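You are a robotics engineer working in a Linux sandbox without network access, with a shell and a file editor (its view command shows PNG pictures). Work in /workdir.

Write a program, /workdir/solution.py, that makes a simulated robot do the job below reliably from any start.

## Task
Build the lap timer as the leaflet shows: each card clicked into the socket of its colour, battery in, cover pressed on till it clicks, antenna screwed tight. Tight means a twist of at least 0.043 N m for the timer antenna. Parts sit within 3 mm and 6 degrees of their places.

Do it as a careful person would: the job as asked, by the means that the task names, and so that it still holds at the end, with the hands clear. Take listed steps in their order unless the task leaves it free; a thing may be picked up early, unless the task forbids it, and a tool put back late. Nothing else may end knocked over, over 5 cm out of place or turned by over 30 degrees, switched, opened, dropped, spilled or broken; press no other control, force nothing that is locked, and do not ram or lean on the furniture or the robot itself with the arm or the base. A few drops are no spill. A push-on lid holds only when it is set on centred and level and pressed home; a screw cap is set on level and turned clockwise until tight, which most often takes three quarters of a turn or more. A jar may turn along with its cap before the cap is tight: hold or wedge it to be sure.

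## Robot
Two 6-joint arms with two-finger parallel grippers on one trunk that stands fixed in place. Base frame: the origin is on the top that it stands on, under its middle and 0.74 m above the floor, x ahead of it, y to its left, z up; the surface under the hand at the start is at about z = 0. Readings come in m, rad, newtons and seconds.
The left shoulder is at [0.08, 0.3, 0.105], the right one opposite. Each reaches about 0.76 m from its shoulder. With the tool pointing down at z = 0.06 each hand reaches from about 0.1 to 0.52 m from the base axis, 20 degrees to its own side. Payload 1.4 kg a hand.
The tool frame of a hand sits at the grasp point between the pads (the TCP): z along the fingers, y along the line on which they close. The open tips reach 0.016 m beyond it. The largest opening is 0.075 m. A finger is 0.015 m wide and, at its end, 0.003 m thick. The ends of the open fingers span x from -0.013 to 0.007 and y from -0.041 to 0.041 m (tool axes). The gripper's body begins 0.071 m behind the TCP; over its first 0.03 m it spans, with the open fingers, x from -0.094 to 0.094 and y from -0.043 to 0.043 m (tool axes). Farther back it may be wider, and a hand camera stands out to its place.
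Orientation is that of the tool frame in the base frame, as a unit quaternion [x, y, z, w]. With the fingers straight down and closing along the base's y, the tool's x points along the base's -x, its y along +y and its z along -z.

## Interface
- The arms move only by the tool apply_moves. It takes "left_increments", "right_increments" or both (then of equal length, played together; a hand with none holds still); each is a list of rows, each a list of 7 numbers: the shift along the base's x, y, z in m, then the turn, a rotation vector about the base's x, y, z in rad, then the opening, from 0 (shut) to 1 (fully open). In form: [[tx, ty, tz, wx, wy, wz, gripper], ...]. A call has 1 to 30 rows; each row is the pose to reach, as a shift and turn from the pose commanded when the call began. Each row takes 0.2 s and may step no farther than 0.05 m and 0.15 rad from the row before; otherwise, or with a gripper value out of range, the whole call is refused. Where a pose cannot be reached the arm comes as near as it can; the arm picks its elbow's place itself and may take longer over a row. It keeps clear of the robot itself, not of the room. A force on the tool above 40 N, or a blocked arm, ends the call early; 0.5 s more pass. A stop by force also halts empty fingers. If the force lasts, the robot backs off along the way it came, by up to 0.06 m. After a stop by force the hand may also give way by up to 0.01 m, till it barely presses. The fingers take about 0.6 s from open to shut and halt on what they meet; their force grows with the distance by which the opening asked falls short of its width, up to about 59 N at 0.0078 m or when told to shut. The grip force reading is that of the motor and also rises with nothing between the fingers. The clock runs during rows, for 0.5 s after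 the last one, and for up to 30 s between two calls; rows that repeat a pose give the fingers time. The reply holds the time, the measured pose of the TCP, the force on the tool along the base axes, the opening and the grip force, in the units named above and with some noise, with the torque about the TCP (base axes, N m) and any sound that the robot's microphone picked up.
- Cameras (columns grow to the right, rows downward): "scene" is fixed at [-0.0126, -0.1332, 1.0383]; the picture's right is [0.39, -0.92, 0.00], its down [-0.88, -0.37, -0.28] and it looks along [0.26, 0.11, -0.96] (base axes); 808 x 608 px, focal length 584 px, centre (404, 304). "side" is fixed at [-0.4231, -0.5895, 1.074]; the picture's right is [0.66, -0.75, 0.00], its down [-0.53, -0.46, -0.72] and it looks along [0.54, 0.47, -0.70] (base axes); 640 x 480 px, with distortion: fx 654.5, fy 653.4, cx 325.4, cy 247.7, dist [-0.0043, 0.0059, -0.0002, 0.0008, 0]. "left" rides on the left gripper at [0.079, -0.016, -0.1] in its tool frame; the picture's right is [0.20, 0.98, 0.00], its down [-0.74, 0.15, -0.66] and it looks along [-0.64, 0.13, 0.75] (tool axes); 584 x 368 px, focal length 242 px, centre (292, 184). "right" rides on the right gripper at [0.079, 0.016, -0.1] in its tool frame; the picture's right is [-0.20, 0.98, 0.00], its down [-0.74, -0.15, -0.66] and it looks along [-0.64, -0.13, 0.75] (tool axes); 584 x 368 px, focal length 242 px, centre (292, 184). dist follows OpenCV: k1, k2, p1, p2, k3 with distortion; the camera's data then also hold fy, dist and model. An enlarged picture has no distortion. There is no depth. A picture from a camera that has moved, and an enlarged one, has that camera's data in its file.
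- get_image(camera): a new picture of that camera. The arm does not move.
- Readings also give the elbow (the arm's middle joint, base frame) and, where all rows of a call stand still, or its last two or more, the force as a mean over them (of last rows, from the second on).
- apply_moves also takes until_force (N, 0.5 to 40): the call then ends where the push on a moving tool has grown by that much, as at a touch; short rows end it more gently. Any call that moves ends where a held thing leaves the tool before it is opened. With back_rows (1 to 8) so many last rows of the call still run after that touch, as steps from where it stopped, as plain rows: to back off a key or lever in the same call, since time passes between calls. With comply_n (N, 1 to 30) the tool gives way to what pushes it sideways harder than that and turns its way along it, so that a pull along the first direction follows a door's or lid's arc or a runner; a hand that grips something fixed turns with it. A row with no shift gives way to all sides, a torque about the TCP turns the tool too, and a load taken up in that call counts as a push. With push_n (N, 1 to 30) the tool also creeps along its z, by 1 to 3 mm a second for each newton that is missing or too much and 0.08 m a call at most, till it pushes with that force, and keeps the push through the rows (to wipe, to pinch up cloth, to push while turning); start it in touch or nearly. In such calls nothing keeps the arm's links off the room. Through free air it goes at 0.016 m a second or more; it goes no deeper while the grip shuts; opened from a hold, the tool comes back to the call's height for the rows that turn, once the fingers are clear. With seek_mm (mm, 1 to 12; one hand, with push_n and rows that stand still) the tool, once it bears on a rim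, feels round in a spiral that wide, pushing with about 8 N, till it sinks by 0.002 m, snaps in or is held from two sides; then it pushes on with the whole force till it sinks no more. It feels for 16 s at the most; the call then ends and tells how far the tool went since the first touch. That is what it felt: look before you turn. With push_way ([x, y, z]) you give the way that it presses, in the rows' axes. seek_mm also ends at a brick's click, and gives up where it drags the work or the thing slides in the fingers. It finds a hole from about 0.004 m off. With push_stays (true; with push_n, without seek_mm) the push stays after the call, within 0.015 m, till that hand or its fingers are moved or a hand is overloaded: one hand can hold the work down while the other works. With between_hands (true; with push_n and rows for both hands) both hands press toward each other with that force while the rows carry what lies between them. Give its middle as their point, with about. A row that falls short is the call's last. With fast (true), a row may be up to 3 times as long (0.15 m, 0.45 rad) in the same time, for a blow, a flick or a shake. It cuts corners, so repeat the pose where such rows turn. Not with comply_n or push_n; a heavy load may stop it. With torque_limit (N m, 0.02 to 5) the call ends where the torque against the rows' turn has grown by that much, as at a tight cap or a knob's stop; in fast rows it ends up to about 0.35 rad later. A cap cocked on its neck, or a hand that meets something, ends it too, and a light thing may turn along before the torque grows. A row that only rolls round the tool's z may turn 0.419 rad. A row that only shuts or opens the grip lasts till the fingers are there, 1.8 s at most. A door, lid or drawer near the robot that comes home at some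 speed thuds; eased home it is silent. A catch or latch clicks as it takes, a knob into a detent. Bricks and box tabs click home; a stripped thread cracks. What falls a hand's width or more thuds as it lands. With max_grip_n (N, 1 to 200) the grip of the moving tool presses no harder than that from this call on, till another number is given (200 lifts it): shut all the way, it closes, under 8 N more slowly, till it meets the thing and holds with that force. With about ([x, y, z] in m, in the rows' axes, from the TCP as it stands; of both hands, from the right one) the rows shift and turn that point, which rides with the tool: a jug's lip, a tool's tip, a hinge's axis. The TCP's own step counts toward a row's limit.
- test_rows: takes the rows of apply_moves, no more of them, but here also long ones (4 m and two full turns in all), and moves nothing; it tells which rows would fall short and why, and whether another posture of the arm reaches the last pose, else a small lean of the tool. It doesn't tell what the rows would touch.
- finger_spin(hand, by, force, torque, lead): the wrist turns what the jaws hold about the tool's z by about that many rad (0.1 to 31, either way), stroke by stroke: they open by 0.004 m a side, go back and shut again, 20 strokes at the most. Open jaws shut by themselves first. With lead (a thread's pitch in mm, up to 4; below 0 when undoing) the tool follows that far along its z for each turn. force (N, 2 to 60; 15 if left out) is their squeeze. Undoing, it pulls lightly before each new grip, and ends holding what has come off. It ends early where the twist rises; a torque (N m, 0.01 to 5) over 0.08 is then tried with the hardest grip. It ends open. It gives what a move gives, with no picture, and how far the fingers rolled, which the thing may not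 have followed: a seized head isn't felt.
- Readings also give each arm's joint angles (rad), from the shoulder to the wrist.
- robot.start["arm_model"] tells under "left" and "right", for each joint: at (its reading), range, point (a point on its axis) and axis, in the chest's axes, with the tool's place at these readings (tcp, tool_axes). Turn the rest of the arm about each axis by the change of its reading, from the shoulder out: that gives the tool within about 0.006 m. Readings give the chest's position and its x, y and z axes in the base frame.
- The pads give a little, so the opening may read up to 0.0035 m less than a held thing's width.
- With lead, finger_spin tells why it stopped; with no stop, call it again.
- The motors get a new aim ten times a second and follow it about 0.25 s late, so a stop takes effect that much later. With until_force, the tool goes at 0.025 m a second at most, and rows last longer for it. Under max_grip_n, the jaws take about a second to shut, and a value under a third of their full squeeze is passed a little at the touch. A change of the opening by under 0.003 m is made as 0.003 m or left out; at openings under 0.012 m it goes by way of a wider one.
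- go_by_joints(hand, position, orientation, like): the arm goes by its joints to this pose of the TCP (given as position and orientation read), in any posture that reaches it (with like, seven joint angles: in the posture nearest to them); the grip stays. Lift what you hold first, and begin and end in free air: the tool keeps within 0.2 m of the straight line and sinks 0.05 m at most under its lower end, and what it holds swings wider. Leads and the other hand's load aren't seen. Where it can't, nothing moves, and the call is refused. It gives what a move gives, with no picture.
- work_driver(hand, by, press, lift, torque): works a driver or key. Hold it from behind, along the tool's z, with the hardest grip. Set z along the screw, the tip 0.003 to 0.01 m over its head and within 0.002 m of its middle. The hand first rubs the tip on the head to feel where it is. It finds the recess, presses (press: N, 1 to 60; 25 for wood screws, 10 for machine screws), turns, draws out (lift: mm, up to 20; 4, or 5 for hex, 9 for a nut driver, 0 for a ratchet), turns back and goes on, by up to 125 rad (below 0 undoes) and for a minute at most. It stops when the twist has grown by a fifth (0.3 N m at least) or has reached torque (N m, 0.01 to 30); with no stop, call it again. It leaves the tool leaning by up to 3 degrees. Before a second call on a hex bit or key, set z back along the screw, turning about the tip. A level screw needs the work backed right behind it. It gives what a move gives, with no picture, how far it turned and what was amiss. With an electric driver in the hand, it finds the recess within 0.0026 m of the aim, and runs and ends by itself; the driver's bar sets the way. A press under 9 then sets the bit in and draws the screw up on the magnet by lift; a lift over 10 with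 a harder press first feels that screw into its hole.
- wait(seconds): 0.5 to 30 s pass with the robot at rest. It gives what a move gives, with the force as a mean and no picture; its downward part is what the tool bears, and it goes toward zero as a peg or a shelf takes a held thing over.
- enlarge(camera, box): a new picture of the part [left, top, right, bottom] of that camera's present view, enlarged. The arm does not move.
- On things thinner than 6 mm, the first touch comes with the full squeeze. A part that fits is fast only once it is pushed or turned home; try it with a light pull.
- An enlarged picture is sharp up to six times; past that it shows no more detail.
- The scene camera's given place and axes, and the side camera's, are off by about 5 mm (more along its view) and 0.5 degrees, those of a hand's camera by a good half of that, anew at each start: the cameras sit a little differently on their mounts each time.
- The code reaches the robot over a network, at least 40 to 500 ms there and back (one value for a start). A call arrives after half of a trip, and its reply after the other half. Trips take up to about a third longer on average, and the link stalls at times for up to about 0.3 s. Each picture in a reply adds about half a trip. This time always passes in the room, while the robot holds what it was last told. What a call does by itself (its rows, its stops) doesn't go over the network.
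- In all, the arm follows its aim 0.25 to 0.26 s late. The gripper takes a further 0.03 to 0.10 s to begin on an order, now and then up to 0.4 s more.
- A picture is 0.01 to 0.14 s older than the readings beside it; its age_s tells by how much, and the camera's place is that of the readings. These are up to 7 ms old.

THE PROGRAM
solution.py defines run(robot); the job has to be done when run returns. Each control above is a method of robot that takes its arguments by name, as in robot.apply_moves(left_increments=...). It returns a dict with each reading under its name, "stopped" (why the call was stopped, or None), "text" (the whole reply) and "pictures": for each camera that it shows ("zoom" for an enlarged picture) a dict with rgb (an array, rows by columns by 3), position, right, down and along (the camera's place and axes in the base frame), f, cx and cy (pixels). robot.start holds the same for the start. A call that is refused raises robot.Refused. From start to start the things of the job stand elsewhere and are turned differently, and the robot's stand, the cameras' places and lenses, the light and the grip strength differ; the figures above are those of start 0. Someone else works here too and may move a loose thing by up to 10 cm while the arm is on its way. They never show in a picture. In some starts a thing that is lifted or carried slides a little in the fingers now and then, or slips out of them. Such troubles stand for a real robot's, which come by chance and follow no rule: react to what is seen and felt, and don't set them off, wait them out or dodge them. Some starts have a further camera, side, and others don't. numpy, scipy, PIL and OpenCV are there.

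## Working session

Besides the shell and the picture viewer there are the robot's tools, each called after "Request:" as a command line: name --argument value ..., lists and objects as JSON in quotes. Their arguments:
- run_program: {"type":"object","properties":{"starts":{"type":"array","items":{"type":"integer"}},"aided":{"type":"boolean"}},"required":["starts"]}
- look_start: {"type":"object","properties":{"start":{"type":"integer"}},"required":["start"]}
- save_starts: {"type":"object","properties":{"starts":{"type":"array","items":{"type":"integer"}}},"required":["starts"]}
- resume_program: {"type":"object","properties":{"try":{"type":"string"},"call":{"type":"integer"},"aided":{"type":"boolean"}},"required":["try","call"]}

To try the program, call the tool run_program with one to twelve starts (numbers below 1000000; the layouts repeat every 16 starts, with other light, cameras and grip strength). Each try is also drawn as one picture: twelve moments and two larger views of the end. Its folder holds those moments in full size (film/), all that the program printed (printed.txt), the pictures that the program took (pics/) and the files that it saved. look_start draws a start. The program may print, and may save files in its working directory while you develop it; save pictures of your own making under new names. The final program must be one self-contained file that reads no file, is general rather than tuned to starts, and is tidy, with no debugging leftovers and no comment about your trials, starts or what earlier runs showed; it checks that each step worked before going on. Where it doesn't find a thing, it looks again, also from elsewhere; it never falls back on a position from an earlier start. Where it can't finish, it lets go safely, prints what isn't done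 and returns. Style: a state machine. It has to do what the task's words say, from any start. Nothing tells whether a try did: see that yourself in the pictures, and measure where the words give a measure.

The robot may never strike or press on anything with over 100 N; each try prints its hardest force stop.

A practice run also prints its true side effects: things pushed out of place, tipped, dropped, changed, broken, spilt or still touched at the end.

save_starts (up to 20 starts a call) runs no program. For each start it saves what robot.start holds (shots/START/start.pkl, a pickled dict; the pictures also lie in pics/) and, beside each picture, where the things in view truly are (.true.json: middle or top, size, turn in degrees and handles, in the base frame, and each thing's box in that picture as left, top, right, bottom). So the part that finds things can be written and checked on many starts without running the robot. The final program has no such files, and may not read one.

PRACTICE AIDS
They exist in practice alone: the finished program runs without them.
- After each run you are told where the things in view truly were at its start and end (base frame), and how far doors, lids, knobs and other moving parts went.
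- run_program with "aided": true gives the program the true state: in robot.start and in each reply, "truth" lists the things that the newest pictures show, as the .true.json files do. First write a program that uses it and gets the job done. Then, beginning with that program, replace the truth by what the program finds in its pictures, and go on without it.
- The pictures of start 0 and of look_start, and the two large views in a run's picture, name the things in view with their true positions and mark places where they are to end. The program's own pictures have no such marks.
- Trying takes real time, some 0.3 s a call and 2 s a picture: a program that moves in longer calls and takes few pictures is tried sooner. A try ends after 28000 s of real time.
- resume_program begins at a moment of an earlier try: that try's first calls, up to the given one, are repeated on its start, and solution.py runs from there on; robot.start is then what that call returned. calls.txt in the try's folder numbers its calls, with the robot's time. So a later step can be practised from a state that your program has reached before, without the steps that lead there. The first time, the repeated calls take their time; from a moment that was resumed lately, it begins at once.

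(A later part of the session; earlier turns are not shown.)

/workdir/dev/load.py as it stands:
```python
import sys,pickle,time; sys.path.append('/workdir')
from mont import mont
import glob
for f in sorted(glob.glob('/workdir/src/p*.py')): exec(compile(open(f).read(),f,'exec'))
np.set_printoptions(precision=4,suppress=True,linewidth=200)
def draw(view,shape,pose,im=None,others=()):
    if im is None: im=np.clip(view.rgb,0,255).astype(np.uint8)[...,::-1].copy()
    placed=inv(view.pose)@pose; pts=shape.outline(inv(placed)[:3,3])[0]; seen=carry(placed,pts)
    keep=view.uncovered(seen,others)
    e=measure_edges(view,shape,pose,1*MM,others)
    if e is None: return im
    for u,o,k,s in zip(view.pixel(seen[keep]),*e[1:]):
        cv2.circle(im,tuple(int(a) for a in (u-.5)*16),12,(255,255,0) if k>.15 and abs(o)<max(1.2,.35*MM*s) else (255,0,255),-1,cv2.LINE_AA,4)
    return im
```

Request:
run_program --starts '[1,4,6,8,12,14,18,114,130,101,109,104]'

```text
start 1: the program ran to its end; ended at 436 s after 152 calls; force stops 0; side effects: none; picture: runs/039_start1/film.png
truly, at the start (base frame, m): timer battery middle [0.118, -0.034, 0.011], turned -147.0 degrees; red receiver card middle [0.261, -0.032, 0.006], turned -121.0 degrees; yellow receiver card middle [0.261, 0.324, 0.006], turned -47.0 degrees; green receiver card middle [0.392, -0.07, 0.006], turned 77.0 degrees; blue receiver card middle [0.244, -0.094, 0.006], turned 176.0 degrees; white controller card middle [0.247, 0.063, 0.009], turned 0.0 degrees; timer cover middle [0.355, -0.215, 0.019], turned 78.0 degrees; timer antenna middle [0.325, 0.235, 0.045], turned -94.0 degrees; black thumb nut middle [0.225, -0.306, 0.11], turned -90.0 degrees; propeller guard middle [0.225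, -0.388, 0.111], turned -90.0 degrees; broken red propeller middle [0.234, -0.382, 0.071], turned -145.0 degrees; card holder middle [0.319, 0.139, 0.007], turned -94.0 degrees; black thumb nut middle [0.225, -0.47, 0.11], turned -90.0 degrees; thrust rig leaflet middle [0.524, -0.52, 0.133], turned -90.0 degrees; lap timer leaflet middle [0.524, 0.05, 0.133], turned -90.0 degrees; scrap tray middle [0.29, -0.71, 0.015], turned -90.0 degrees
truly, at the end (base frame, m): timer battery middle [0.118, -0.034, 0.011], turned -147.0 degrees; red receiver card middle [0.261, -0.032, 0.006], turned -121.0 degrees; yellow receiver card middle [0.261, 0.325, 0.006], turned -42.0 degrees; green receiver card middle [0.392, -0.07, 0.006], turned 77.0 degrees; blue receiver card middle [0.244, -0.094, 0.006], turned 176.0 degrees; white controller card middle [0.247, 0.063, 0.009], turned 0.0 degrees; timer cover middle [0.355, -0.215, 0.019], turned 78.0 degrees; timer antenna middle [0.195, 0.251, 0.063], turned 25.0 degrees; black thumb nut middle [0.225, -0.47, 0.11], turned -90.0 degrees; propeller guard middle [0.225, -0.388, 0.111], turned -90.0 degrees; broken red propeller middle [0.234, -0.382, 0.071], turned -145.0 degrees; black thumb nut middle [0.225, -0.306, 0.11], turned -90.0 degrees; green test propeller middle [0.172, -0.695, 0.023], turned -90.0 degrees; propeller peg middle [0.172, -0.695, 0.013], turned -90.0 degrees; thrust rig leaflet middle [0.524, -0.52, 0.133], turned -90.0 degrees; scrap tray middle [0.29, -0.71, 0.015], turned -90.0 degrees
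TOPPLE 1
Trying again, as the antenna slipped from the left hand.
The lap timer is built.

start 4: the program ran to its end; ended at 543 s after 178 calls; force stops 0; side effects: none; picture: runs/039_start4/film.png
truly, at the start (base frame, m): timer battery middle [0.164, 0.064, 0.011], turned 97.0 degrees; red receiver card middle [0.15, -0.002, 0.006], turned -23.0 degrees; yellow receiver card middle [0.442, -0.291, 0.006], turned -69.0 degrees; green receiver card middle [0.364, -0.118, 0.006], turned -153.0 degrees; blue receiver card middle [0.114, -0.147, 0.006], turned 47.0 degrees; white controller card middle [0.368, 0.007, 0.006], turned 105.0 degrees; timer cover middle [0.415, -0.19, 0.019], turned -3.0 degrees; timer antenna middle [0.417, 0.259, 0.045], turned -94.0 degrees; black thumb nut middle [0.325, -0.306, 0.11], turned -90.0 degrees; propeller guard middle [0.325, -0.388, 0.111], turned -90.0 degrees; spinner nut middle [0.325, -0.388, 0.086], turned -90.0 degrees; broken red propeller middle [0.334, -0.382, 0.071], turned -145.0 degrees; card holder middle [0.411, 0.164, 0.007], turned -94.0 degrees; black thumb nut middle [0.325, -0.47, 0.11], turned -90.0 degrees; lap timer leaflet middle [0.579, 0.101, 0.133], turned -85.0 degrees; thrust rig leaflet middle [0.624, -0.52, 0.133], turned -90.0 degrees
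truly, at the end (base frame, m): timer battery middle [0.164, 0.064, 0.011], turned 97.0 degrees; red receiver card middle [0.15, -0.002, 0.006], turned -23.0 degrees; yellow receiver card middle [0.442, -0.291, 0.006], turned -69.0 degrees; green receiver card middle [0.364, -0.118, 0.006], turned -153.0 degrees; blue receiver card middle [0.114, -0.147, 0.006], turned 47.0 degrees; white controller card middle [0.368, 0.007, 0.006], turned 105.0 degrees; timer cover middle [0.415, -0.19, 0.019], turned -3.0 degrees; timer antenna middle [0.295, 0.251, 0.063], turned -98.0 degrees; black thumb nut middle [0.325, -0.47, 0.11], turned -90.0 degrees; propeller guard middle [0.325, -0.388, 0.111], turned -90.0 degrees; spinner nut middle [0.325, -0.388, 0.086], turned -90.0 degrees; broken red propeller middle [0.334, -0.382, 0.071], turned -145.0 degrees; black thumb nut middle [0.325, -0.306, 0.11], turned -90.0 degrees; green test propeller middle [0.272, -0.695, 0.023], turned -90.0 degrees; propeller peg middle [0.272, -0.695, 0.013], turned -90.0 degrees; scrap tray middle [0.39, -0.71, 0.015], turned -90.0 degrees
TOPPLE 4
Trying again, as the antenna slipped from the left hand.
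The lap timer is built.

start 6: the program ran to its end; ended at 518 s after 173 calls; force stops 0; side effects: none; picture: runs/039_start6/film.png
truly, at the start (base frame, m): timer battery middle [0.121, -0.177, 0.011], turned 25.0 degrees; red receiver card middle [0.16, 0.091, 0.006], turned -106.0 degrees; yellow receiver card middle [0.488, -0.033, 0.006], turned 43.0 degrees; green receiver card middle [0.48, 0.236, 0.006], turned -8.0 degrees; blue receiver card middle [0.481, 0.055, 0.006], turned 134.0 degrees; white controller card middle [0.36, 0.289, 0.006], turned -86.0 degrees; timer cover middle [0.418, -0.165, 0.019], turned -131.0 degrees; timer antenna middle [0.412, 0.232, 0.045], turned -90.0 degrees; black thumb nut middle [0.325, -0.306, 0.11], turned -90.0 degrees; propeller guard middle [0.325, -0.388, 0.111], turned -90.0 degrees; spinner nut middle [0.325, -0.388, 0.086], turned -90.0 degrees; broken red propeller middle [0.334, -0.382, 0.071], turned -145.0 degrees; black thumb nut middle [0.325, -0.47, 0.11], turned -90.0 degrees; card holder middle [0.412, 0.136, 0.007], turned -90.0 degrees; thrust rig leaflet middle [0.624, -0.52, 0.133], turned -90.0 degrees; lap timer leaflet middle [0.628, 0.048, 0.133], turned -89.0 degrees
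truly, at the end (base frame, m): timer battery middle [0.121, -0.177, 0.011], turned 25.0 degrees; red receiver card middle [0.16, 0.091, 0.006], turned -106.0 degrees; yellow receiver card middle [0.488, -0.033, 0.006], turned 43.0 degrees; green receiver card middle [0.48, 0.236, 0.006], turned -8.0 degrees; blue receiver card middle [0.481, 0.055, 0.006], turned 134.0 degrees; white controller card middle [0.36, 0.289, 0.006], turned -86.0 degrees; timer cover middle [0.418, -0.165, 0.019], turned -131.0 degrees; timer antenna middle [0.295, 0.251, 0.063], turned -121.0 degrees; black thumb nut middle [0.325, -0.47, 0.11], turned -90.0 degrees; propeller guard middle [0.325, -0.388, 0.111], turned -90.0 degrees; spinner nut middle [0.325, -0.388, 0.086], turned -90.0 degrees; broken red propeller middle [0.334, -0.382, 0.071], turned -145.0 degrees; black thumb nut middle [0.325, -0.306, 0.11], turned -90.0 degrees; green test propeller middle [0.272, -0.695, 0.023], turned -90.0 degrees; propeller peg middle [0.272, -0.695, 0.013], turned -90.0 degrees; scrap tray middle [0.39, -0.71, 0.015], turned -90.0 degrees
TOPPLE 6
Trying again, as the antenna slipped from the left hand.
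The lap timer is built.

start 8: the program ran to its end; ended at 481 s after 177 calls; force stops 0; side effects: none; picture: runs/039_start8/film.png
truly, at the start (base frame, m): timer battery middle [0.156, 0.087, 0.011], turned 167.0 degrees; red receiver card middle [0.323, 0.359, 0.006], turned -75.0 degrees; yellow receiver card middle [0.271, -0.044, 0.006], turned 145.0 degrees; green receiver card middle [0.413, 0.009, 0.006], turned -85.0 degrees; blue receiver card middle [0.442, 0.205, 0.006], turned -18.0 degrees; white controller card middle [0.342, -0.047, 0.006], turned -16.0 degrees; timer cover middle [0.414, -0.177, 0.019], turned -177.0 degrees; timer antenna middle [0.379, 0.275, 0.045], turned -91.0 degrees; propeller guard middle [0.275, -0.338, 0.111], turned -90.0 degrees; spinner nut middle [0.275, -0.338, 0.086], turned -90.0 degrees; broken red propeller middle [0.284, -0.332, 0.071], turned -145.0 degrees; card holder middle [0.377, 0.179, 0.007], turned -91.0 degrees; black thumb nut middle [0.275, -0.42, 0.11], turned -90.0 degrees; thrust rig leaflet middle [0.574, -0.47, 0.133], turned -90.0 degrees; lap timer leaflet middle [0.574, 0.1, 0.133], turned -90.0 degrees; scrap tray middle [0.34, -0.66, 0.015], turned -90.0 degrees
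truly, at the end (base frame, m): timer battery middle [0.156, 0.087, 0.011], turned 167.0 degrees; red receiver card middle [0.323, 0.359, 0.006], turned -75.0 degrees; yellow receiver card middle [0.271, -0.044, 0.006], turned 145.0 degrees; green receiver card middle [0.413, 0.009, 0.006], turned -85.0 degrees; blue receiver card middle [0.442, 0.205, 0.006], turned -18.0 degrees; white controller card middle [0.342, -0.047, 0.006], turned -16.0 degrees; timer cover middle [0.414, -0.177, 0.019], turned -177.0 degrees; timer antenna middle [0.245, 0.301, 0.063], turned 77.0 degrees; black thumb nut middle [0.275, -0.42, 0.11], turned -90.0 degrees; propeller guard middle [0.275, -0.338, 0.111], turned -90.0 degrees; spinner nut middle [0.275, -0.338, 0.086], turned -90.0 degrees; broken red propeller middle [0.284, -0.332, 0.071], turned -145.0 degrees; black thumb nut middle [0.275, -0.256, 0.11], turned -90.0 degrees; green test propeller middle [0.222, -0.645, 0.023], turned -90.0 degrees; propeller peg middle [0.222, -0.645, 0.013], turned -90.0 degrees; scrap tray middle [0.34, -0.66, 0.015], turned -90.0 degrees
TOPPLE 8
Trying again, as the antenna slipped from the left hand.
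The lap timer is built.

start 12: the program ran to its end; ended at 572 s after 168 calls; force stops 0; side effects: none; picture: runs/039_start12/film.png
truly, at the start (base frame, m): timer battery middle [0.286, -0.131, 0.011], turned 85.0 degrees; red receiver card middle [0.209, 0.1, 0.006], turned 45.0 degrees; yellow receiver card middle [0.128, 0.077, 0.006], turned 27.0 degrees; green receiver card middle [0.372, 0.264, 0.006], turned -17.0 degrees; blue receiver card middle [0.401, -0.001, 0.006], turned 158.0 degrees; white controller card middle [0.266, -0.044, 0.006], turned -77.0 degrees; timer cover middle [0.412, -0.23, 0.019], turned 165.0 degrees; timer antenna middle [0.424, 0.269, 0.045], turned -102.0 degrees; black thumb nut middle [0.325, -0.306, 0.11], turned -90.0 degrees; propeller guard middle [0.325, -0.388, 0.111], turned -90.0 degrees; broken red propeller middle [0.334, -0.382, 0.071], turned -145.0 degrees; card holder middle [0.404, 0.175, 0.007], turned -102.0 degrees; black thumb nut middle [0.325, -0.47, 0.11], turned -90.0 degrees; lap timer leaflet middle [0.595, 0.101, 0.133], turned -87.0 degrees; thrust rig leaflet middle [0.624, -0.52, 0.133], turned -90.0 degrees; scrap tray middle [0.39, -0.71, 0.015], turned -90.0 degrees
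truly, at the end (base frame, m): timer battery middle [0.286, -0.131, 0.011], turned 85.0 degrees; red receiver card middle [0.209, 0.1, 0.006], turned 45.0 degrees; yellow receiver card middle [0.128, 0.077, 0.006], turned 27.0 degrees; green receiver card middle [0.372, 0.264, 0.006], turned 163.0 degrees; blue receiver card middle [0.401, -0.001, 0.006], turned 158.0 degrees; white controller card middle [0.266, -0.044, 0.006], turned -77.0 degrees; timer cover middle [0.412, -0.23, 0.019], turned 165.0 degrees; timer antenna middle [0.295, 0.251, 0.063], turned 34.0 degrees; black thumb nut middle [0.325, -0.47, 0.11], turned -90.0 degrees; propeller guard middle [0.325, -0.388, 0.111], turned -90.0 degrees; broken red propeller middle [0.334, -0.382, 0.071], turned -145.0 degrees; black thumb nut middle [0.325, -0.306, 0.11], turned -90.0 degrees; green test propeller middle [0.272, -0.695, 0.023], turned -90.0 degrees; propeller peg middle [0.272, -0.695, 0.013], turned -90.0 degrees; scrap tray middle [0.39, -0.71, 0.015], turned -90.0 degrees; card holder middle [0.404, 0.175, 0.007], turned -102.0 degrees
TOPPLE 12
Trying again, as the antenna slipped from the left hand.
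The lap timer is built.

start 14: the program ran to its end; ended at 392 s after 128 calls; force stops 0; side effects: none; picture: runs/039_start14/film.png
truly, at the start (base frame, m): timer battery middle [0.374, 0.066, 0.011], turned 164.0 degrees; red receiver card middle [0.268, 0.412, 0.006], turned 55.0 degrees; yellow receiver card middle [0.384, 0.18, 0.008], turned -174.0 degrees; green receiver card middle [0.447, 0.035, 0.006], turned -28.0 degrees; blue receiver card middle [0.328, 0.459, 0.006], turned -73.0 degrees; white controller card middle [0.28, 0.025, 0.006], turned -13.0 degrees; timer cover middle [0.47, -0.157, 0.019], turned -94.0 degrees; timer antenna middle [0.442, 0.332, 0.045], turned -96.0 degrees; propeller guard middle [0.325, -0.288, 0.111], turned -90.0 degrees; broken red propeller middle [0.334, -0.282, 0.071], turned -145.0 degrees; black thumb nut middle [0.325, -0.37, 0.11], turned -90.0 degrees; black thumb nut middle [0.325, -0.206, 0.11], turned -90.0 degrees; card holder middle [0.432, 0.237, 0.007], turned -96.0 degrees; thrust rig leaflet middle [0.624, -0.42, 0.133], turned -90.0 degrees; lap timer leaflet middle [0.634, 0.15, 0.133], turned -91.0 degrees; scrap tray middle [0.39, -0.61, 0.015], turned -90.0 degrees
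truly, at the end (base frame, m): timer battery middle [0.374, 0.066, 0.011], turned 164.0 degrees; red receiver card middle [0.268, 0.412, 0.006], turned 55.0 degrees; yellow receiver card middle [0.384, 0.18, 0.008], turned -174.0 degrees; green receiver card middle [0.447, 0.035, 0.006], turned -28.0 degrees; blue receiver card middle [0.328, 0.459, 0.006], turned -73.0 degrees; white controller card middle [0.28, 0.025, 0.006], turned -13.0 degrees; timer cover middle [0.47, -0.157, 0.019], turned -94.0 degrees; timer antenna middle [0.263, 0.334, 0.016], turned 79.0 degrees; black thumb nut middle [0.325, -0.37, 0.11], turned -90.0 degrees; propeller guard middle [0.325, -0.288, 0.111], turned -90.0 degrees; broken red propeller middle [0.334, -0.282, 0.071], turned -145.0 degrees; green test propeller middle [0.272, -0.595, 0.023], turned -90.0 degrees; propeller peg middle [0.272, -0.595, 0.013], turned -90.0 degrees; black thumb nut middle [0.325, -0.206, 0.11], turned -90.0 degrees; scrap tray middle [0.39, -0.61, 0.015], turned -90.0 degrees; card holder middle [0.431, 0.237, 0.007], turned -96.0 degrees
TOPPLE 14
Trying again, as the antenna slipped from the left hand.
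Trying again, as no hand can get at the antenna.
Trying again, as no hand can get at the antenna.
Trying again, as no hand can get at the antenna.
Trying again, as no hand can get at the antenna.
Trying again, as no hand can get at the antenna.
Trying again, as no hand can get at the antenna.
Trying again, as no hand can get at the antenna.
Trying again, as no hand can get at the antenna.
Trying again, as no hand can get at the antenna.
Not fitted: antenna.

start 18: the program ran to its end; ended at 1402 s after 430 calls; force stops 0; side effects: t antenna is still touched; picture: runs/039_start18/film.png
truly, at the start (base frame, m): timer battery middle [0.294, 0.026, 0.011], turned 1.0 degrees; red receiver card middle [0.132, -0.012, 0.006], turned 40.0 degrees; yellow receiver card middle [0.24, 0.145, 0.01], turned 0.0 degrees; green receiver card middle [0.268, 0.457, 0.006], turned -44.0 degrees; blue receiver card middle [0.255, 0.203, 0.008], turned -22.0 degrees; white controller card middle [0.377, 0.343, 0.006], turned -65.0 degrees; timer cover middle [0.097, -0.131, 0.019], turned -13.0 degrees; timer antenna middle [0.312, 0.332, 0.045], turned -90.0 degrees; card holder middle [0.312, 0.236, 0.007], turned -90.0 degrees; propeller guard middle [0.225, -0.288, 0.11], turned -90.0 degrees; spinner nut middle [0.225, -0.288, 0.086], turned -90.0 degrees; broken red propeller middle [0.234, -0.282, 0.071], turned -145.0 degrees; thrust rig leaflet middle [0.524, -0.42, 0.133], turned -90.0 degrees; lap timer leaflet middle [0.521, 0.157, 0.133], turned -90.0 degrees; black thumb nut middle [0.225, -0.37, 0.11], turned -90.0 degrees; black thumb nut middle [0.225, -0.206, 0.11], turned -90.0 degrees
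truly, at the end (base frame, m): timer battery middle [0.294, 0.026, 0.011], turned 1.0 degrees; red receiver card middle [0.132, -0.012, 0.006], turned 40.0 degrees; yellow receiver card middle [0.24, 0.145, 0.01], turned 0.0 degrees; green receiver card middle [0.268, 0.457, 0.006], turned -44.0 degrees; blue receiver card middle [0.255, 0.203, 0.008], turned -22.0 degrees; white controller card middle [0.377, 0.343, 0.006], turned -65.0 degrees; timer cover middle [0.097, -0.131, 0.019], turned -13.0 degrees; timer antenna middle [0.106, 0.348, 0.036], turned 171.0 degrees; black thumb nut middle [0.225, -0.37, 0.11], turned -90.0 degrees; card holder middle [0.312, 0.236, 0.007], turned -90.0 degrees; propeller guard middle [0.225, -0.288, 0.11], turned -90.0 degrees; spinner nut middle [0.225, -0.288, 0.086], turned -90.0 degrees; broken red propeller middle [0.234, -0.282, 0.071], turned -145.0 degrees; green test propeller middle [0.172, -0.595, 0.023], turned -90.0 degrees; propeller peg middle [0.172, -0.595, 0.013], turned -90.0 degrees; black thumb nut middle [0.225, -0.206, 0.11], turned -90.0 degrees
TOPPLE 18
NO SIDE
Trying again, as the antenna slipped from the left hand.
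Trying again, as the antenna is not in sight.
Trying again, as the antenna is not in sight.
Trying again, as the antenna is not in sight.
WATCHDOG

start 114: the program ran to its end; ended at 1277 s after 519 calls; force stops 0; side effects: none; picture: runs/039_start114/film.png
truly, at the start (base frame, m): timer battery middle [0.294, 0.026, 0.011], turned 1.0 degrees; red receiver card middle [0.132, -0.012, 0.006], turned 40.0 degrees; yellow receiver card middle [0.24, 0.145, 0.01], turned 0.0 degrees; green receiver card middle [0.268, 0.457, 0.006], turned -44.0 degrees; blue receiver card middle [0.255, 0.203, 0.008], turned -22.0 degrees; white controller card middle [0.377, 0.343, 0.006], turned -65.0 degrees; timer cover middle [0.097, -0.131, 0.019], turned -13.0 degrees; timer antenna middle [0.312, 0.332, 0.045], turned -90.0 degrees; card holder middle [0.312, 0.236, 0.007], turned -90.0 degrees; propeller guard middle [0.225, -0.288, 0.11], turned -90.0 degrees; broken red propeller middle [0.234, -0.282, 0.071], turned -145.0 degrees; thrust rig leaflet middle [0.524, -0.42, 0.133], turned -90.0 degrees; lap timer leaflet middle [0.521, 0.157, 0.133], turned -90.0 degrees; black thumb nut middle [0.225, -0.37, 0.11], turned -90.0 degrees; black thumb nut middle [0.225, -0.206, 0.11], turned -90.0 degrees; scrap tray middle [0.29, -0.61, 0.015], turned -90.0 degrees
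truly, at the end (base frame, m): timer battery middle [0.194, 0.166, 0.024], turned -90.0 degrees; red receiver card middle [0.195, 0.308, 0.032], turned -91.0 degrees; yellow receiver card middle [0.195, 0.282, 0.032], turned -90.0 degrees; green receiver card middle [0.195, 0.256, 0.032], turned -90.0 degrees; blue receiver card middle [0.195, 0.23, 0.032], turned -90.0 degrees; white controller card middle [0.195, 0.204, 0.032], turned -90.0 degrees; timer cover middle [0.195, 0.232, 0.037], turned -90.0 degrees; timer antenna middle [0.195, 0.351, 0.063], turned -123.0 degrees; black thumb nut middle [0.225, -0.37, 0.11], turned -90.0 degrees; propeller guard middle [0.225, -0.288, 0.11], turned -90.0 degrees; broken red propeller middle [0.234, -0.282, 0.071], turned -145.0 degrees; green test propeller middle [0.172, -0.595, 0.023], turned -90.0 degrees; black thumb nut middle [0.225, -0.206, 0.11], turned -90.0 degrees; propeller peg middle [0.172, -0.595, 0.013], turned -90.0 degrees; scrap tray middle [0.29, -0.61, 0.015], turned -90.0 degrees; card holder middle [0.312, 0.236, 0.007], turned -90.0 degrees
NO SIDE
The lap timer is built.

start 130: the program ran to its end; ended at 1423 s after 529 calls; force stops 0; side effects: none; picture: runs/039_start130/film.png
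truly, at the start (base frame, m): timer battery middle [0.294, 0.026, 0.011], turned 1.0 degrees; red receiver card middle [0.132, -0.012, 0.006], turned 40.0 degrees; yellow receiver card middle [0.24, 0.145, 0.01], turned 0.0 degrees; green receiver card middle [0.268, 0.457, 0.006], turned -44.0 degrees; blue receiver card middle [0.255, 0.203, 0.008], turned -22.0 degrees; white controller card middle [0.377, 0.343, 0.006], turned -65.0 degrees; timer cover middle [0.097, -0.131, 0.019], turned -13.0 degrees; timer antenna middle [0.312, 0.332, 0.045], turned -90.0 degrees; card holder middle [0.312, 0.236, 0.007], turned -90.0 degrees; propeller guard middle [0.225, -0.288, 0.11], turned -90.0 degrees; spinner nut middle [0.225, -0.288, 0.086], turned -90.0 degrees; broken red propeller middle [0.234, -0.282, 0.071], turned -145.0 degrees; thrust rig leaflet middle [0.524, -0.42, 0.133], turned -90.0 degrees; lap timer leaflet middle [0.521, 0.157, 0.133], turned -90.0 degrees; black thumb nut middle [0.225, -0.37, 0.11], turned -90.0 degrees; black thumb nut middle [0.225, -0.206, 0.11], turned -90.0 degrees
truly, at the end (base frame, m): timer battery middle [0.195, 0.166, 0.024], turned -91.0 degrees; red receiver card middle [0.195, 0.308, 0.032], turned -91.0 degrees; yellow receiver card middle [0.195, 0.282, 0.032], turned -90.0 degrees; green receiver card middle [0.195, 0.256, 0.032], turned -89.0 degrees; blue receiver card middle [0.195, 0.23, 0.032], turned -90.0 degrees; white controller card middle [0.195, 0.204, 0.032], turned -90.0 degrees; timer cover middle [0.195, 0.232, 0.037], turned 90.0 degrees; timer antenna middle [0.195, 0.351, 0.063], turned -119.0 degrees; black thumb nut middle [0.225, -0.37, 0.11], turned -90.0 degrees; propeller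 guard middle [0.225, -0.288, 0.11], turned -90.0 degrees; spinner nut middle [0.225, -0.288, 0.086], turned -90.0 degrees; broken red propeller middle [0.234, -0.282, 0.071], turned -145.0 degrees; green test propeller middle [0.172, -0.595, 0.023], turned -90.0 degrees; propeller peg middle [0.172, -0.595, 0.013], turned -90.0 degrees; black thumb nut middle [0.225, -0.206, 0.11], turned -90.0 degrees; scrap tray middle [0.29, -0.61, 0.015], turned -90.0 degrees
NO SIDE
The lap timer is built.

start 101: the program ran to its end; ended at 1046 s after 581 calls; force stops 0; side effects: none; picture: runs/039_start101/film.png
truly, at the start (base frame, m): timer battery middle [0.026, -0.106, 0.011], turned -39.0 degrees; red receiver card middle [0.271, 0.001, 0.006], turned -128.0 degrees; yellow receiver card middle [0.383, 0.092, 0.006], turned 80.0 degrees; green receiver card middle [0.238, 0.303, 0.006], turned -106.0 degrees; blue receiver card middle [0.269, 0.13, 0.008], turned -174.0 degrees; white controller card middle [0.341, -0.033, 0.006], turned 67.0 degrees; timer cover middle [0.214, -0.136, 0.019], turned 129.0 degrees; timer antenna middle [0.296, 0.227, 0.045], turned -84.0 degrees; black thumb nut middle [0.225, -0.306, 0.11], turned -90.0 degrees; propeller guard middle [0.225, -0.388, 0.111], turned -90.0 degrees; broken red propeller middle [0.234, -0.382, 0.071], turned -145.0 degrees; spinner nut middle [0.225, -0.388, 0.086], turned -90.0 degrees; card holder middle [0.306, 0.131, 0.007], turned -84.0 degrees; black thumb nut middle [0.225, -0.47, 0.11], turned -90.0 degrees; thrust rig leaflet middle [0.524, -0.52, 0.133], turned -90.0 degrees; lap timer leaflet middle [0.524, 0.05, 0.133], turned -90.0 degrees
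truly, at the end (base frame, m): timer battery middle [0.195, 0.066, 0.024], turned 90.0 degrees; red receiver card middle [0.195, 0.208, 0.032], turned -91.0 degrees; yellow receiver card middle [0.195, 0.182, 0.032], turned -90.0 degrees; green receiver card middle [0.195, 0.155, 0.032], turned -91.0 degrees; blue receiver card middle [0.195, 0.13, 0.032], turned -90.0 degrees; white controller card middle [0.195, 0.105, 0.032], turned -90.0 degrees; timer cover middle [0.195, 0.132, 0.037], turned 90.0 degrees; timer antenna middle [0.195, 0.251, 0.063], turned -74.0 degrees; black thumb nut middle [0.225, -0.47, 0.11], turned -90.0 degrees; propeller guard middle [0.225, -0.388, 0.111], turned -90.0 degrees; spinner nut middle [0.225, -0.388, 0.086], turned -90.0 degrees; broken red propeller middle [0.234, -0.382, 0.071], turned -145.0 degrees; black thumb nut middle [0.225, -0.306, 0.11], turned -90.0 degrees; green test propeller middle [0.172, -0.695, 0.023], turned -90.0 degrees; propeller peg middle [0.172, -0.695, 0.013], turned -90.0 degrees; thrust rig leaflet middle [0.524, -0.52, 0.133], turned -90.0 degrees
NO SIDE
Trying again, as the antenna did not go over its stud.
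The lap timer is built.

start 109: the program ran to its end; ended at 1123 s after 542 calls; force stops 0; side effects: none; picture: runs/039_start109/film.png
truly, at the start (base frame, m): timer battery middle [0.45, -0.06, 0.011], turned -178.0 degrees; red receiver card middle [0.455, 0.138, 0.006], turned 38.0 degrees; yellow receiver card middle [0.381, -0.025, 0.006], turned 103.0 degrees; green receiver card middle [0.445, 0.267, 0.006], turned -5.0 degrees; blue receiver card middle [0.156, -0.055, 0.006], turned -57.0 degrees; white controller card middle [0.385, 0.063, 0.006], turned 71.0 degrees; timer cover middle [0.386, -0.2, 0.019], turned -35.0 degrees; timer antenna middle [0.375, 0.356, 0.045], turned -90.0 degrees; black thumb nut middle [0.325, -0.306, 0.11], turned -90.0 degrees; card holder middle [0.375, 0.26, 0.007], turned -90.0 degrees; propeller guard middle [0.325, -0.388, 0.111], turned -90.0 degrees; spinner nut middle [0.325, -0.388, 0.086], turned -90.0 degrees; broken red propeller middle [0.334, -0.382, 0.071], turned -145.0 degrees; black thumb nut middle [0.325, -0.47, 0.11], turned -90.0 degrees; lap timer leaflet middle [0.622, 0.118, 0.133], turned -86.0 degrees; thrust rig leaflet middle [0.624, -0.52, 0.133], turned -90.0 degrees
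truly, at the end (base frame, m): timer battery middle [0.295, 0.066, 0.024], turned -91.0 degrees; red receiver card middle [0.295, 0.208, 0.032], turned -90.0 degrees; yellow receiver card middle [0.295, 0.182, 0.032], turned -90.0 degrees; green receiver card middle [0.295, 0.156, 0.032], turned -89.0 degrees; blue receiver card middle [0.295, 0.13, 0.032], turned -90.0 degrees; white controller card middle [0.295, 0.104, 0.032], turned -90.0 degrees; timer cover middle [0.295, 0.132, 0.037], turned -90.0 degrees; timer antenna middle [0.295, 0.251, 0.063], turned 3.0 degrees; black thumb nut middle [0.325, -0.47, 0.11], turned -90.0 degrees; propeller guard middle [0.325, -0.388, 0.111], turned -90.0 degrees; spinner nut middle [0.325, -0.388, 0.086], turned -90.0 degrees; broken red propeller middle [0.334, -0.382, 0.071], turned -145.0 degrees; black thumb nut middle [0.325, -0.306, 0.11], turned -90.0 degrees; green test propeller middle [0.272, -0.695, 0.023], turned -90.0 degrees; card holder middle [0.375, 0.259, 0.007], turned -90.0 degrees; propeller peg middle [0.272, -0.695, 0.013], turned -90.0 degrees
The lap timer is built.

start 104: the program ran to its end; ended at 1093 s after 515 calls; force stops 0; side effects: none; picture: runs/039_start104/film.png
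truly, at the start (base frame, m): timer battery middle [0.156, 0.087, 0.011], turned 167.0 degrees; red receiver card middle [0.323, 0.359, 0.006], turned -75.0 degrees; yellow receiver card middle [0.271, -0.044, 0.006], turned 145.0 degrees; green receiver card middle [0.413, 0.009, 0.006], turned -85.0 degrees; blue receiver card middle [0.442, 0.205, 0.006], turned -18.0 degrees; white controller card middle [0.342, -0.047, 0.006], turned -16.0 degrees; timer cover middle [0.414, -0.177, 0.019], turned -177.0 degrees; timer antenna middle [0.379, 0.275, 0.045], turned -91.0 degrees; black thumb nut middle [0.275, -0.256, 0.11], turned -90.0 degrees; propeller guard middle [0.275, -0.338, 0.111], turned -90.0 degrees; spinner nut middle [0.275, -0.338, 0.086], turned -90.0 degrees; broken red propeller middle [0.284, -0.332, 0.071], turned -145.0 degrees; card holder middle [0.377, 0.179, 0.007], turned -91.0 degrees; black thumb nut middle [0.275, -0.42, 0.11], turned -90.0 degrees; thrust rig leaflet middle [0.574, -0.47, 0.133], turned -90.0 degrees; lap timer leaflet middle [0.574, 0.1, 0.133], turned -90.0 degrees
truly, at the end (base frame, m): timer battery middle [0.245, 0.115, 0.024], turned 89.0 degrees; red receiver card middle [0.245, 0.258, 0.032], turned -90.0 degrees; yellow receiver card middle [0.245, 0.232, 0.032], turned -90.0 degrees; green receiver card middle [0.245, 0.206, 0.032], turned -90.0 degrees; blue receiver card middle [0.245, 0.18, 0.032], turned -90.0 degrees; white controller card middle [0.245, 0.154, 0.032], turned -91.0 degrees; timer cover middle [0.245, 0.182, 0.037], turned 90.0 degrees; timer antenna middle [0.245, 0.301, 0.063], turned -140.0 degrees; black thumb nut middle [0.275, -0.42, 0.11], turned -90.0 degrees; propeller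 guard middle [0.275, -0.338, 0.111], turned -90.0 degrees; spinner nut middle [0.275, -0.338, 0.086], turned -90.0 degrees; broken red propeller middle [0.284, -0.332, 0.071], turned -145.0 degrees; black thumb nut middle [0.275, -0.256, 0.11], turned -90.0 degrees; green test propeller middle [0.222, -0.645, 0.023], turned -90.0 degrees; propeller peg middle [0.222, -0.645, 0.013], turned -90.0 degrees; scrap tray middle [0.34, -0.66, 0.015], turned -90.0 degrees
The lap timer is built.
```

```bash
cd /workdir; awk '/APPROACH antenna/{f=1} f' runs/039_start101/log.txt | cut -c1-200 | head -60; echo; awk '/FORCED TOPPLE/{f=1} f' runs/039_start14/log.txt | cut -c1-200 | head -40
```

```text
APPROACH antenna call=498 t=800 real=1086
    grip left 0.030600000000000002 -> 0.0304 0.1
    grip plan left score 10.0 direct True open 0.031 tilt 0 [0.297 0.219 0.081] [-1.  0. -0.] None
      fit#134 [136] antenna q 0.87 n 111 moved [-0.7 -0.  -0.8  0.7 -3.6  0. ] at [295.7 218.   44.2] 0.1s
    grip plan left score 10.0 direct True open 0.031 tilt 0 [0.297 0.219 0.081] [-1. -0. -0.] None
GRASP antenna call=503 t=806 real=1096
    grip left 0 -> 0.0157 21.8
      fit#135 [137] antenna q 0.73 n 72 moved [ 0.1  0.1 -0.4  0.1 -1.6 -0. ] at [296.2 219.1  80.1] 0.6s
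ALIGN antenna call=510 t=816 real=1104
      fit#136 [138] antenna q 0.56 n 55 moved [-0.2 -0.   0.3 -0.   0.1  0. ] at [195.7 243.2  91. ] 0.3s
      fit#137 [140] timer q 0.92 n 80 moved [-1.1  0.1 -1.3 -0.1  0.1 -0. ] at [192.9 133.9   0.7] 0.3s
      fit#138 [139, 140] antenna q 0.58 n 106 moved [ 1.6  0.4 -2.5  0.3  0.4  0. ] at [194.2 242.2  75.3] 1.6s
SET_ON antenna call=518 t=824 real=1117
    push 3 [-0.8  1.2  5.1  0.   0.1  0.1] [0.9, -0.1, 5.0] [0.0, 0.01, -0.01] 0.0157
      fit#139 [142] timer q 0.99 n 79 moved [-0.1  0.8 -0.8 -0.   0.1  0.1] at [193.6 132.9   1.2] 0.3s
      fit#140 [141, 142] antenna q 0.64 n 116 moved [ 0.1 -0.  -0.3  0.2  0.2 -0. ] at [192.  243.4  68.5] 1.8s
    sight_held [-1.2  1.3  5.5  0.   0.3  0.1] [0.9, -0.1, 5.0] [0.0, 0.01, -0.01] 0.0157
    has_entered [-1.2  1.3  5.5  0.   0.3  0.1] [0.9, -0.1, 5.0] [0.0, 0.01, -0.01] 0.0157
  !! Trouble('the antenna did not go over its stud')
RECOVER antenna call=522 t=827 real=1125
ALIGN antenna call=523 t=831 real=1128
      fit#141 [143] antenna q 0.60 n 59 moved [-1.3 -0.2  2.2 -0.4 -0.6  0. ] at [191.2 242.4  96.2] 0.9s
      fit#142 [145] timer q 0.97 n 78 moved [ 0.4 -0.7 -0.  -0.   0.2 -0. ] at [192.  132.4   2. ] 0.3s
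      fit#143 [144, 145] antenna q 0.63 n 114 moved [ 1.5  0.3 -2.5  0.3  0.6 -0.1] at [194.3 243.2  70.2] 1.7s
      fit#144 [147] timer q 0.95 n 80 moved [-0.4  0.3  0.  -0.   0.2 -0. ] at [193.  133.2   2. ] 0.2s
      fit#145 [146, 147] antenna q 0.57 n 103 moved [ 0.6  0.1 -1.1  0.   0.2 -0.1] at [194.9 242.4  72.7] 1.2s
SET_ON antenna call=540 t=846 real=1149
    push 3 [ 1.9  0.1 -1.7  0.2 -0.6 -0.1] [1.9, -0.3, 5.1] [0.01, 0.1, -0.01] 0.0157
    has_entered [ 1.9  0.1 -1.7  0.2 -0.6 -0.1] [1.9, -0.3, 5.1] [0.01, 0.1, -0.01] 0.0157
    push 1 [ 1.9  0.2 -1.6  0.2 -0.6 -0.1] [0.9, 1.6, 3.1] [-0.01, 0.01, 0.01] 0.0157
    ease_off [ 2.   0.5 -1.5  0.2 -0.6 -0.1] [1.3, -0.4, 0.7] [-0.02, 0.05, -0.03] 0.0157
    grip left 0.032600000000000004 -> 0.0326 0.0
SCREW antenna call=545 t=853 real=1155
    grip left 0.04 -> 0.0397 0.0
    note left 873.4 ['fingers rolled: 4.503', 'strokes: 3'] None
    spin [  3.6   4.4   4.5  -0.2  -0.8 -77.1] [-0.3, -1.4, 0.2] [-0.05, 0.06, 0.03] 0.0259
    grip left 0.04 -> 0.0397 0.1
    note left 899.5 ['fingers rolled: 4.503', 'strokes: 3'] None
    spin [  3.6   3.1   3.1  -1.   -0.5 -75.9] [0.7, -0.3, 0.8] [-0.03, 0.04, -0.01] 0.0259
    grip left 0.04 -> 0.04 0.0
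    note left 941.3 ['fingers rolled: 4.503', 'strokes: 3'] None
    spin [  2.9   3.9   1.5  -0.8   0.4 -75.1] [0.3, 0.5, 0.7] [-0.03, 0.02, -0.02] 0.0749
    grip left 0.04 -> 0.04 0.0
    note left 974.3 ['fingers rolled: 4.503', 'strokes: 3'] None
    spin [  1.9   2.4   2.   -2.1  -0.3 -75.9] [0.5, -0.3, 1.5] [-0.04, 0.04, 0.03] 0.0458
    grip left 0.04 -> 0.041 0.0
    note left 1001.6 ['fingers rolled: 1.03', 'strokes: 2', 'stopped: the twist at the wrist rose to the torque asked for'] the twist at the wrist rose to the torque asked for
    spin [ 0.3  0.7  2.8 -0.1  0.4 -2.5] [0.4, 0.3, 1.1] [-0.01, -0.02, 0.04] 0.0454
    grip left 0.04 -> 0.0406 0.1
    note left 1022.1 ['fingers rolled: 0.017', 'strokes: 2', 'stopped: the twist at the wrist rose to the torque asked for'] the twist at the wrist rose to the torque asked for
    spin [ 0.5  0.5  1.6 -0.2 -0.5 -7.2] [0.2, 0.1, -1.0] [0.03, 0.03, -0.01] 0.0454
    grip left 0.04 -> 0.0406 0.1
    note left 1037.1 ['fingers rolled: 0.0', 'strokes: 2', 'stopped: the twist at the wrist rose to the torque asked for'] the twist at the wrist rose to the torque asked for
    spin [ 1.1  0.3  1.6 -0.1 -0.5 -9.6] [1.9, -0.3, -0.6] [-0.05, -0.02, 0.02] 0.0256
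    grip left 0.04 -> 0.0394 0.1
CHECK antenna call=578 t=1041 real=1281
      fit#146 [149] timer q 0.99 n 89 moved [ 0.2 -0.2 -0.3 -0.1  0.1 -0. ] at [192.6 132.6   1.7] 0.2s
      fit#147 [148, 149] antenna q 0.47 n 105 moved [ 0.9  0.8 -1.2 -0.4 -1.3  0.3] at [194.1 243.3  61.8] 2.0s
   check 0.47 [ 0.9  0.8 -1.2 -0.4 -1.3  0.3]
CHOOSE antenna call=580 t=1041 real=1285

  FORCED TOPPLE [0.329 0.345 0.085] -90
RECOVER antenna call=73 t=156 real=277
    grip left 0.016 -> 0.0161 0.1
FIND antenna call=74 t=157 real=279
      fit#35 [43] antenna q 0.20 n 17 moved [ 2.5 -0.5  0.   1.   4.6  0.1] at [424.4 140.5  45. ] 4.2s
      fit#36 [43] antenna q 0.08 n 11 moved [-0.1 -1.2 -3.6 -1.9  0.2 -0.3] at [408.1 151.3  44.8] 5.6s
      fit#37 [44] antenna q 0.02 n 2 moved [-0.1 -0.3  0.   0.1 -0.1 -0. ] at [444.8 331.8  45. ] 0.9s
      fit#38 [45] antenna q 0.26 n 15 moved [-1.3 -3.8  0.4  1.7 -0.6  0.1] at [300.8 285.7  45.4] 1.0s
      fit#39 [45] antenna q 0.36 n 25 moved [ 1.5 -1.3 -0.5 -1.5  3.2  1. ] at [299.8 291.2  44.5] 3.5s
      fit#40 [45] antenna q 0.18 n 25 moved [-0.3  5.8  1.8 -0.4 -2.4  0.2] at [295.4 300.3  44.8] 3.9s
      fit#41 [46] antenna q 0.25 n 21 moved [-0.9  0.4  0.3 -0.8  3.2  0.3] at [255.3 332.3  45.3] 2.3s
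      fit#42 [46] antenna q 0.53 n 72 moved [ 0.2 -1.3 -2.7 -6.   0.7 -0.5] at [264.4 333.4   7.4] 2.6s
      fit#43 [46] antenna q 0.52 n 73 moved [-0.1 -0.8 -1.3 -0.2 -1.9 -0.4] at [264.4 333.4   7.1] 2.0s
      fit#44 [46] antenna q 0.77 n 63 moved [-0.5  0.  -2.4 -0.4 -1.   0.7] at [266.8 333.6   7.8] 9.2s
APPROACH antenna call=80 t=160 real=363
  !! Trouble('no hand can get at the antenna')
RECOVER antenna call=80 t=160 real=375
FIND antenna call=80 t=160 real=375
      fit#45 [48] antenna q 0.19 n 17 moved [10.3 -0.8  0.3  2.5  4.7  0.1] at [425.6 148.2  45.3] 1.2s
      fit#46 [48] antenna q 0.07 n 10 moved [-0.1 -1.2 -2.8 -1.9  0.2 -0.3] at [408.8 151.2  44.8] 0.9s
      fit#47 [49] antenna q 0.02 n 2 moved [-0.1 -0.2  0.   0.1 -0.1 -0. ] at [444.7 331.8  45. ] 2.2s
      fit#48 [50] antenna q 0.26 n 17 moved [ 1.7  1.6 -0.2 -1.6  0.9 -0.1] at [303.8 291.1  44.8] 1.3s
      fit#49 [50] antenna q 0.44 n 23 moved [ 2.3 -1.   0.1  1.4  1.   1.1] at [300.6 291.5  45.1] 3.3s
      fit#50 [50] antenna q 0.21 n 29 moved [-0.   5.7  1.9 -0.3 -2.4  0.2] at [295.4 300.2  45. ] 3.5s
      fit#51 [51] antenna q 0.28 n 22 moved [-1.2  0.7  0.5 -0.7  4.3 -2. ] at [255.1 332.5  45.5] 3.4s
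      fit#52 [51] antenna q 0.54 n 73 moved [ 0.6 -1.4 -2.7 -6.   0.9 -1. ] at [264.4 333.4   7.8] 4.8s
      fit#53 [51] antenna q 0.53 n 74 moved [ 0.4 -0.9 -1.3 -0.2 -2.1 -0.8] at [264.4 333.4   7.6] 4.9s
      fit#54 [51] antenna q 0.74 n 59 moved [-0.6  0.  -2.3 -0.3  0.1  0.5] at [266.7 333.6   7.7] 7.7s
      fit#55 [52] antenna q 0.19 n 17 moved [ 0.5 -0.5  0.8 -2.   1.6  0.1] at [292.9 343.7  45.8] 1.5s
      fit#56 [52] antenna q 0.25 n 19 moved [ 1.2 -2.7  0.   0.3  3.1  0.3] at [292.  345.3  45. ] 1.6s
      fit#57 [52] antenna q 0.06 n 9 moved [ 0.  -0.3 -0.  -2.2 -0.  -0.4] at [292.6 352.4  45. ] 1.1s
APPROACH antenna call=86 t=160 real=465
  !! Trouble('no hand can get at the antenna')
RECOVER antenna call=86 t=160 real=468
FIND antenna call=86 t=160 real=468
      fit#58 [54] antenna q 0.19 n 17 moved [10.3 -1.3  0.4  1.8  4.8 -0. ] at [426.  148.1  45.4] 1.9s
      fit#59 [54] antenna q 0.09 n 12 moved [-0.1 -1.3 -3.6 -1.9  0.2 -0.3] at [408.1 151.3  44.8] 3.6s
      fit#60 [55] antenna q 0.02 n 2 moved [ 0.3 -0.   0.1 -0.   0.1 -0.1] at [444.6 332.2  45.1] 1.2s
      fit#61 [56] antenna q 0.23 n 15 moved [-0.7 -3.8  0.1  1.7 -1.5  0.1] at [301.4 285.7  45.1] 1.6s
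      fit#62 [56] antenna q 0.37 n 20 moved [ 1.7 -0.1 -0.1  1.   2.2 -0.3] at [300.1 292.4  44.9] 2.8s
```

```bash
cd /workdir; awk '/FORCED TOPPLE/{f=1} f' runs/039_start18/log.txt | grep -v "fit#" | cut -c1-200 | head -60; for n in 1 4 6 8 12; do echo == $n; awk '/FORCED TOPPLE/{f=1} f' runs/039_start$n/log.txt | grep -v "fit#" | grep -E "FORCED|!!|^[A-Z_]+ |GAVE" | cut -c1-60 | awk '{printf "%s | ", ($1 ~ /^[A-Z_]+$/ && $1 != "FORCED") ? $1 : $0}'; echo; done
```

```text
  FORCED TOPPLE [0.221 0.342 0.085] -60
RECOVER antenna call=91 t=184 real=392
    grip left 0.016 -> 0.0161 0.1
FIND antenna call=93 t=187 real=395
  !! Trouble('the antenna is not in sight')
RECOVER antenna call=194 t=565 real=1119
FIND antenna call=194 t=565 real=1119
  !! Trouble('the antenna is not in sight')
RECOVER antenna call=295 t=878 real=1620
FIND antenna call=295 t=878 real=1620
  !! Trouble('the antenna is not in sight')
RECOVER antenna call=397 t=1254 real=2283
FIND antenna call=397 t=1254 real=2283
end real 2514
== 1
  FORCED TOPPLE [0.223 0.245 0.085] 157 | RECOVER | FIND | APPROACH | GRASP | HAND_OVER | ALIGN | SET_ON | SCREW | CHECK | CHOOSE | FINISH | 
== 4
  FORCED TOPPLE [0.328 0.255 0.085] -80 | RECOVER | FIND | APPROACH | GRASP | LAY_DOWN | FIND | APPROACH | GRASP | HAND_OVER | ALIGN | SET_ON | SCREW | CHECK | CHOOSE | FINISH | 
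== 6
  FORCED TOPPLE [0.348 0.235 0.085] 159 | RECOVER | FIND | APPROACH | GRASP | LAY_DOWN | FIND | APPROACH | GRASP | HAND_OVER | ALIGN | SET_ON | SCREW | CHECK | CHOOSE | FINISH | 
== 8
  FORCED TOPPLE [0.293 0.271 0.085] -164 | RECOVER | FIND | APPROACH | GRASP | LAY_DOWN | FIND | APPROACH | GRASP | HAND_OVER | ALIGN | SET_ON | SCREW | CHECK | CHOOSE | FINISH | 
== 12
  FORCED TOPPLE [0.377 0.267 0.085] -76 | RECOVER | FIND | APPROACH | GRASP | LAY_DOWN | FIND | APPROACH | GRASP | HAND_OVER | ALIGN | SET_ON | SCREW | CHECK | CHOOSE | FINISH | 
```

```bash
cd /workdir; cat dev/show.py | head -40; python3 dev/show.py 039_start14 44 v46 v42
```

```text
# usage: show.py run fit#... : draws fits on their views
exec(open('/workdir/dev/load.py').read())
SH={t.name:t.shape for t in [make_rig(),make_timer(),make_holder(),make_battery(),make_cover(),make_antenna(None)]+[make_card(c) for c in CARD_COLOURS]}
def loadview(run,vid,pose=None):
    d=pickle.load(open(f'{run}/v{vid:03d}.pkl','rb')); pic=dict(d['pic'],rgb=cv2.imread(f'{run}/v{vid:03d}.png')[...,::-1])
    scr=[]
    if d['screens']:
        for p,m in d['screens']:
            w=min(d['hands'],key=lambda h:apart(inv(d['pose'])@h[1],p)[0])[0]; scr.append((hand_shape(w),p,m))
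    return View(pic,d['gains'],d['pose'] if pose is None else pose,scr,d.get('balls',np.zeros((0,4))))
def loadfit(run,k):
    f=pickle.load(open(f'{run}/fits.pkl','rb'))[k]
    return f,[loadview(run,v,p) for v,p,_ in f['views']]
if __name__=='__main__':
    run=glob.glob('/workdir/runs/*'+sys.argv[1])[-1]; ims=[]
    for k in sys.argv[2:]:
        if k[0]=='v': ims.append(cv2.imread(f'{run}/v{int(k[1:]):03d}.png')); continue
        f,views=loadfit(run,int(k))
        for v in views: ims.append(draw(v,SH[f['name']],f['result'][0],others=[(SH[n],p) for n,p in f['others']]))
    mont(ims,'/workdir/pics/a.png',min(len(ims),2) if len(ims)<5 else 3,584 if len(ims)<5 else 480)
```

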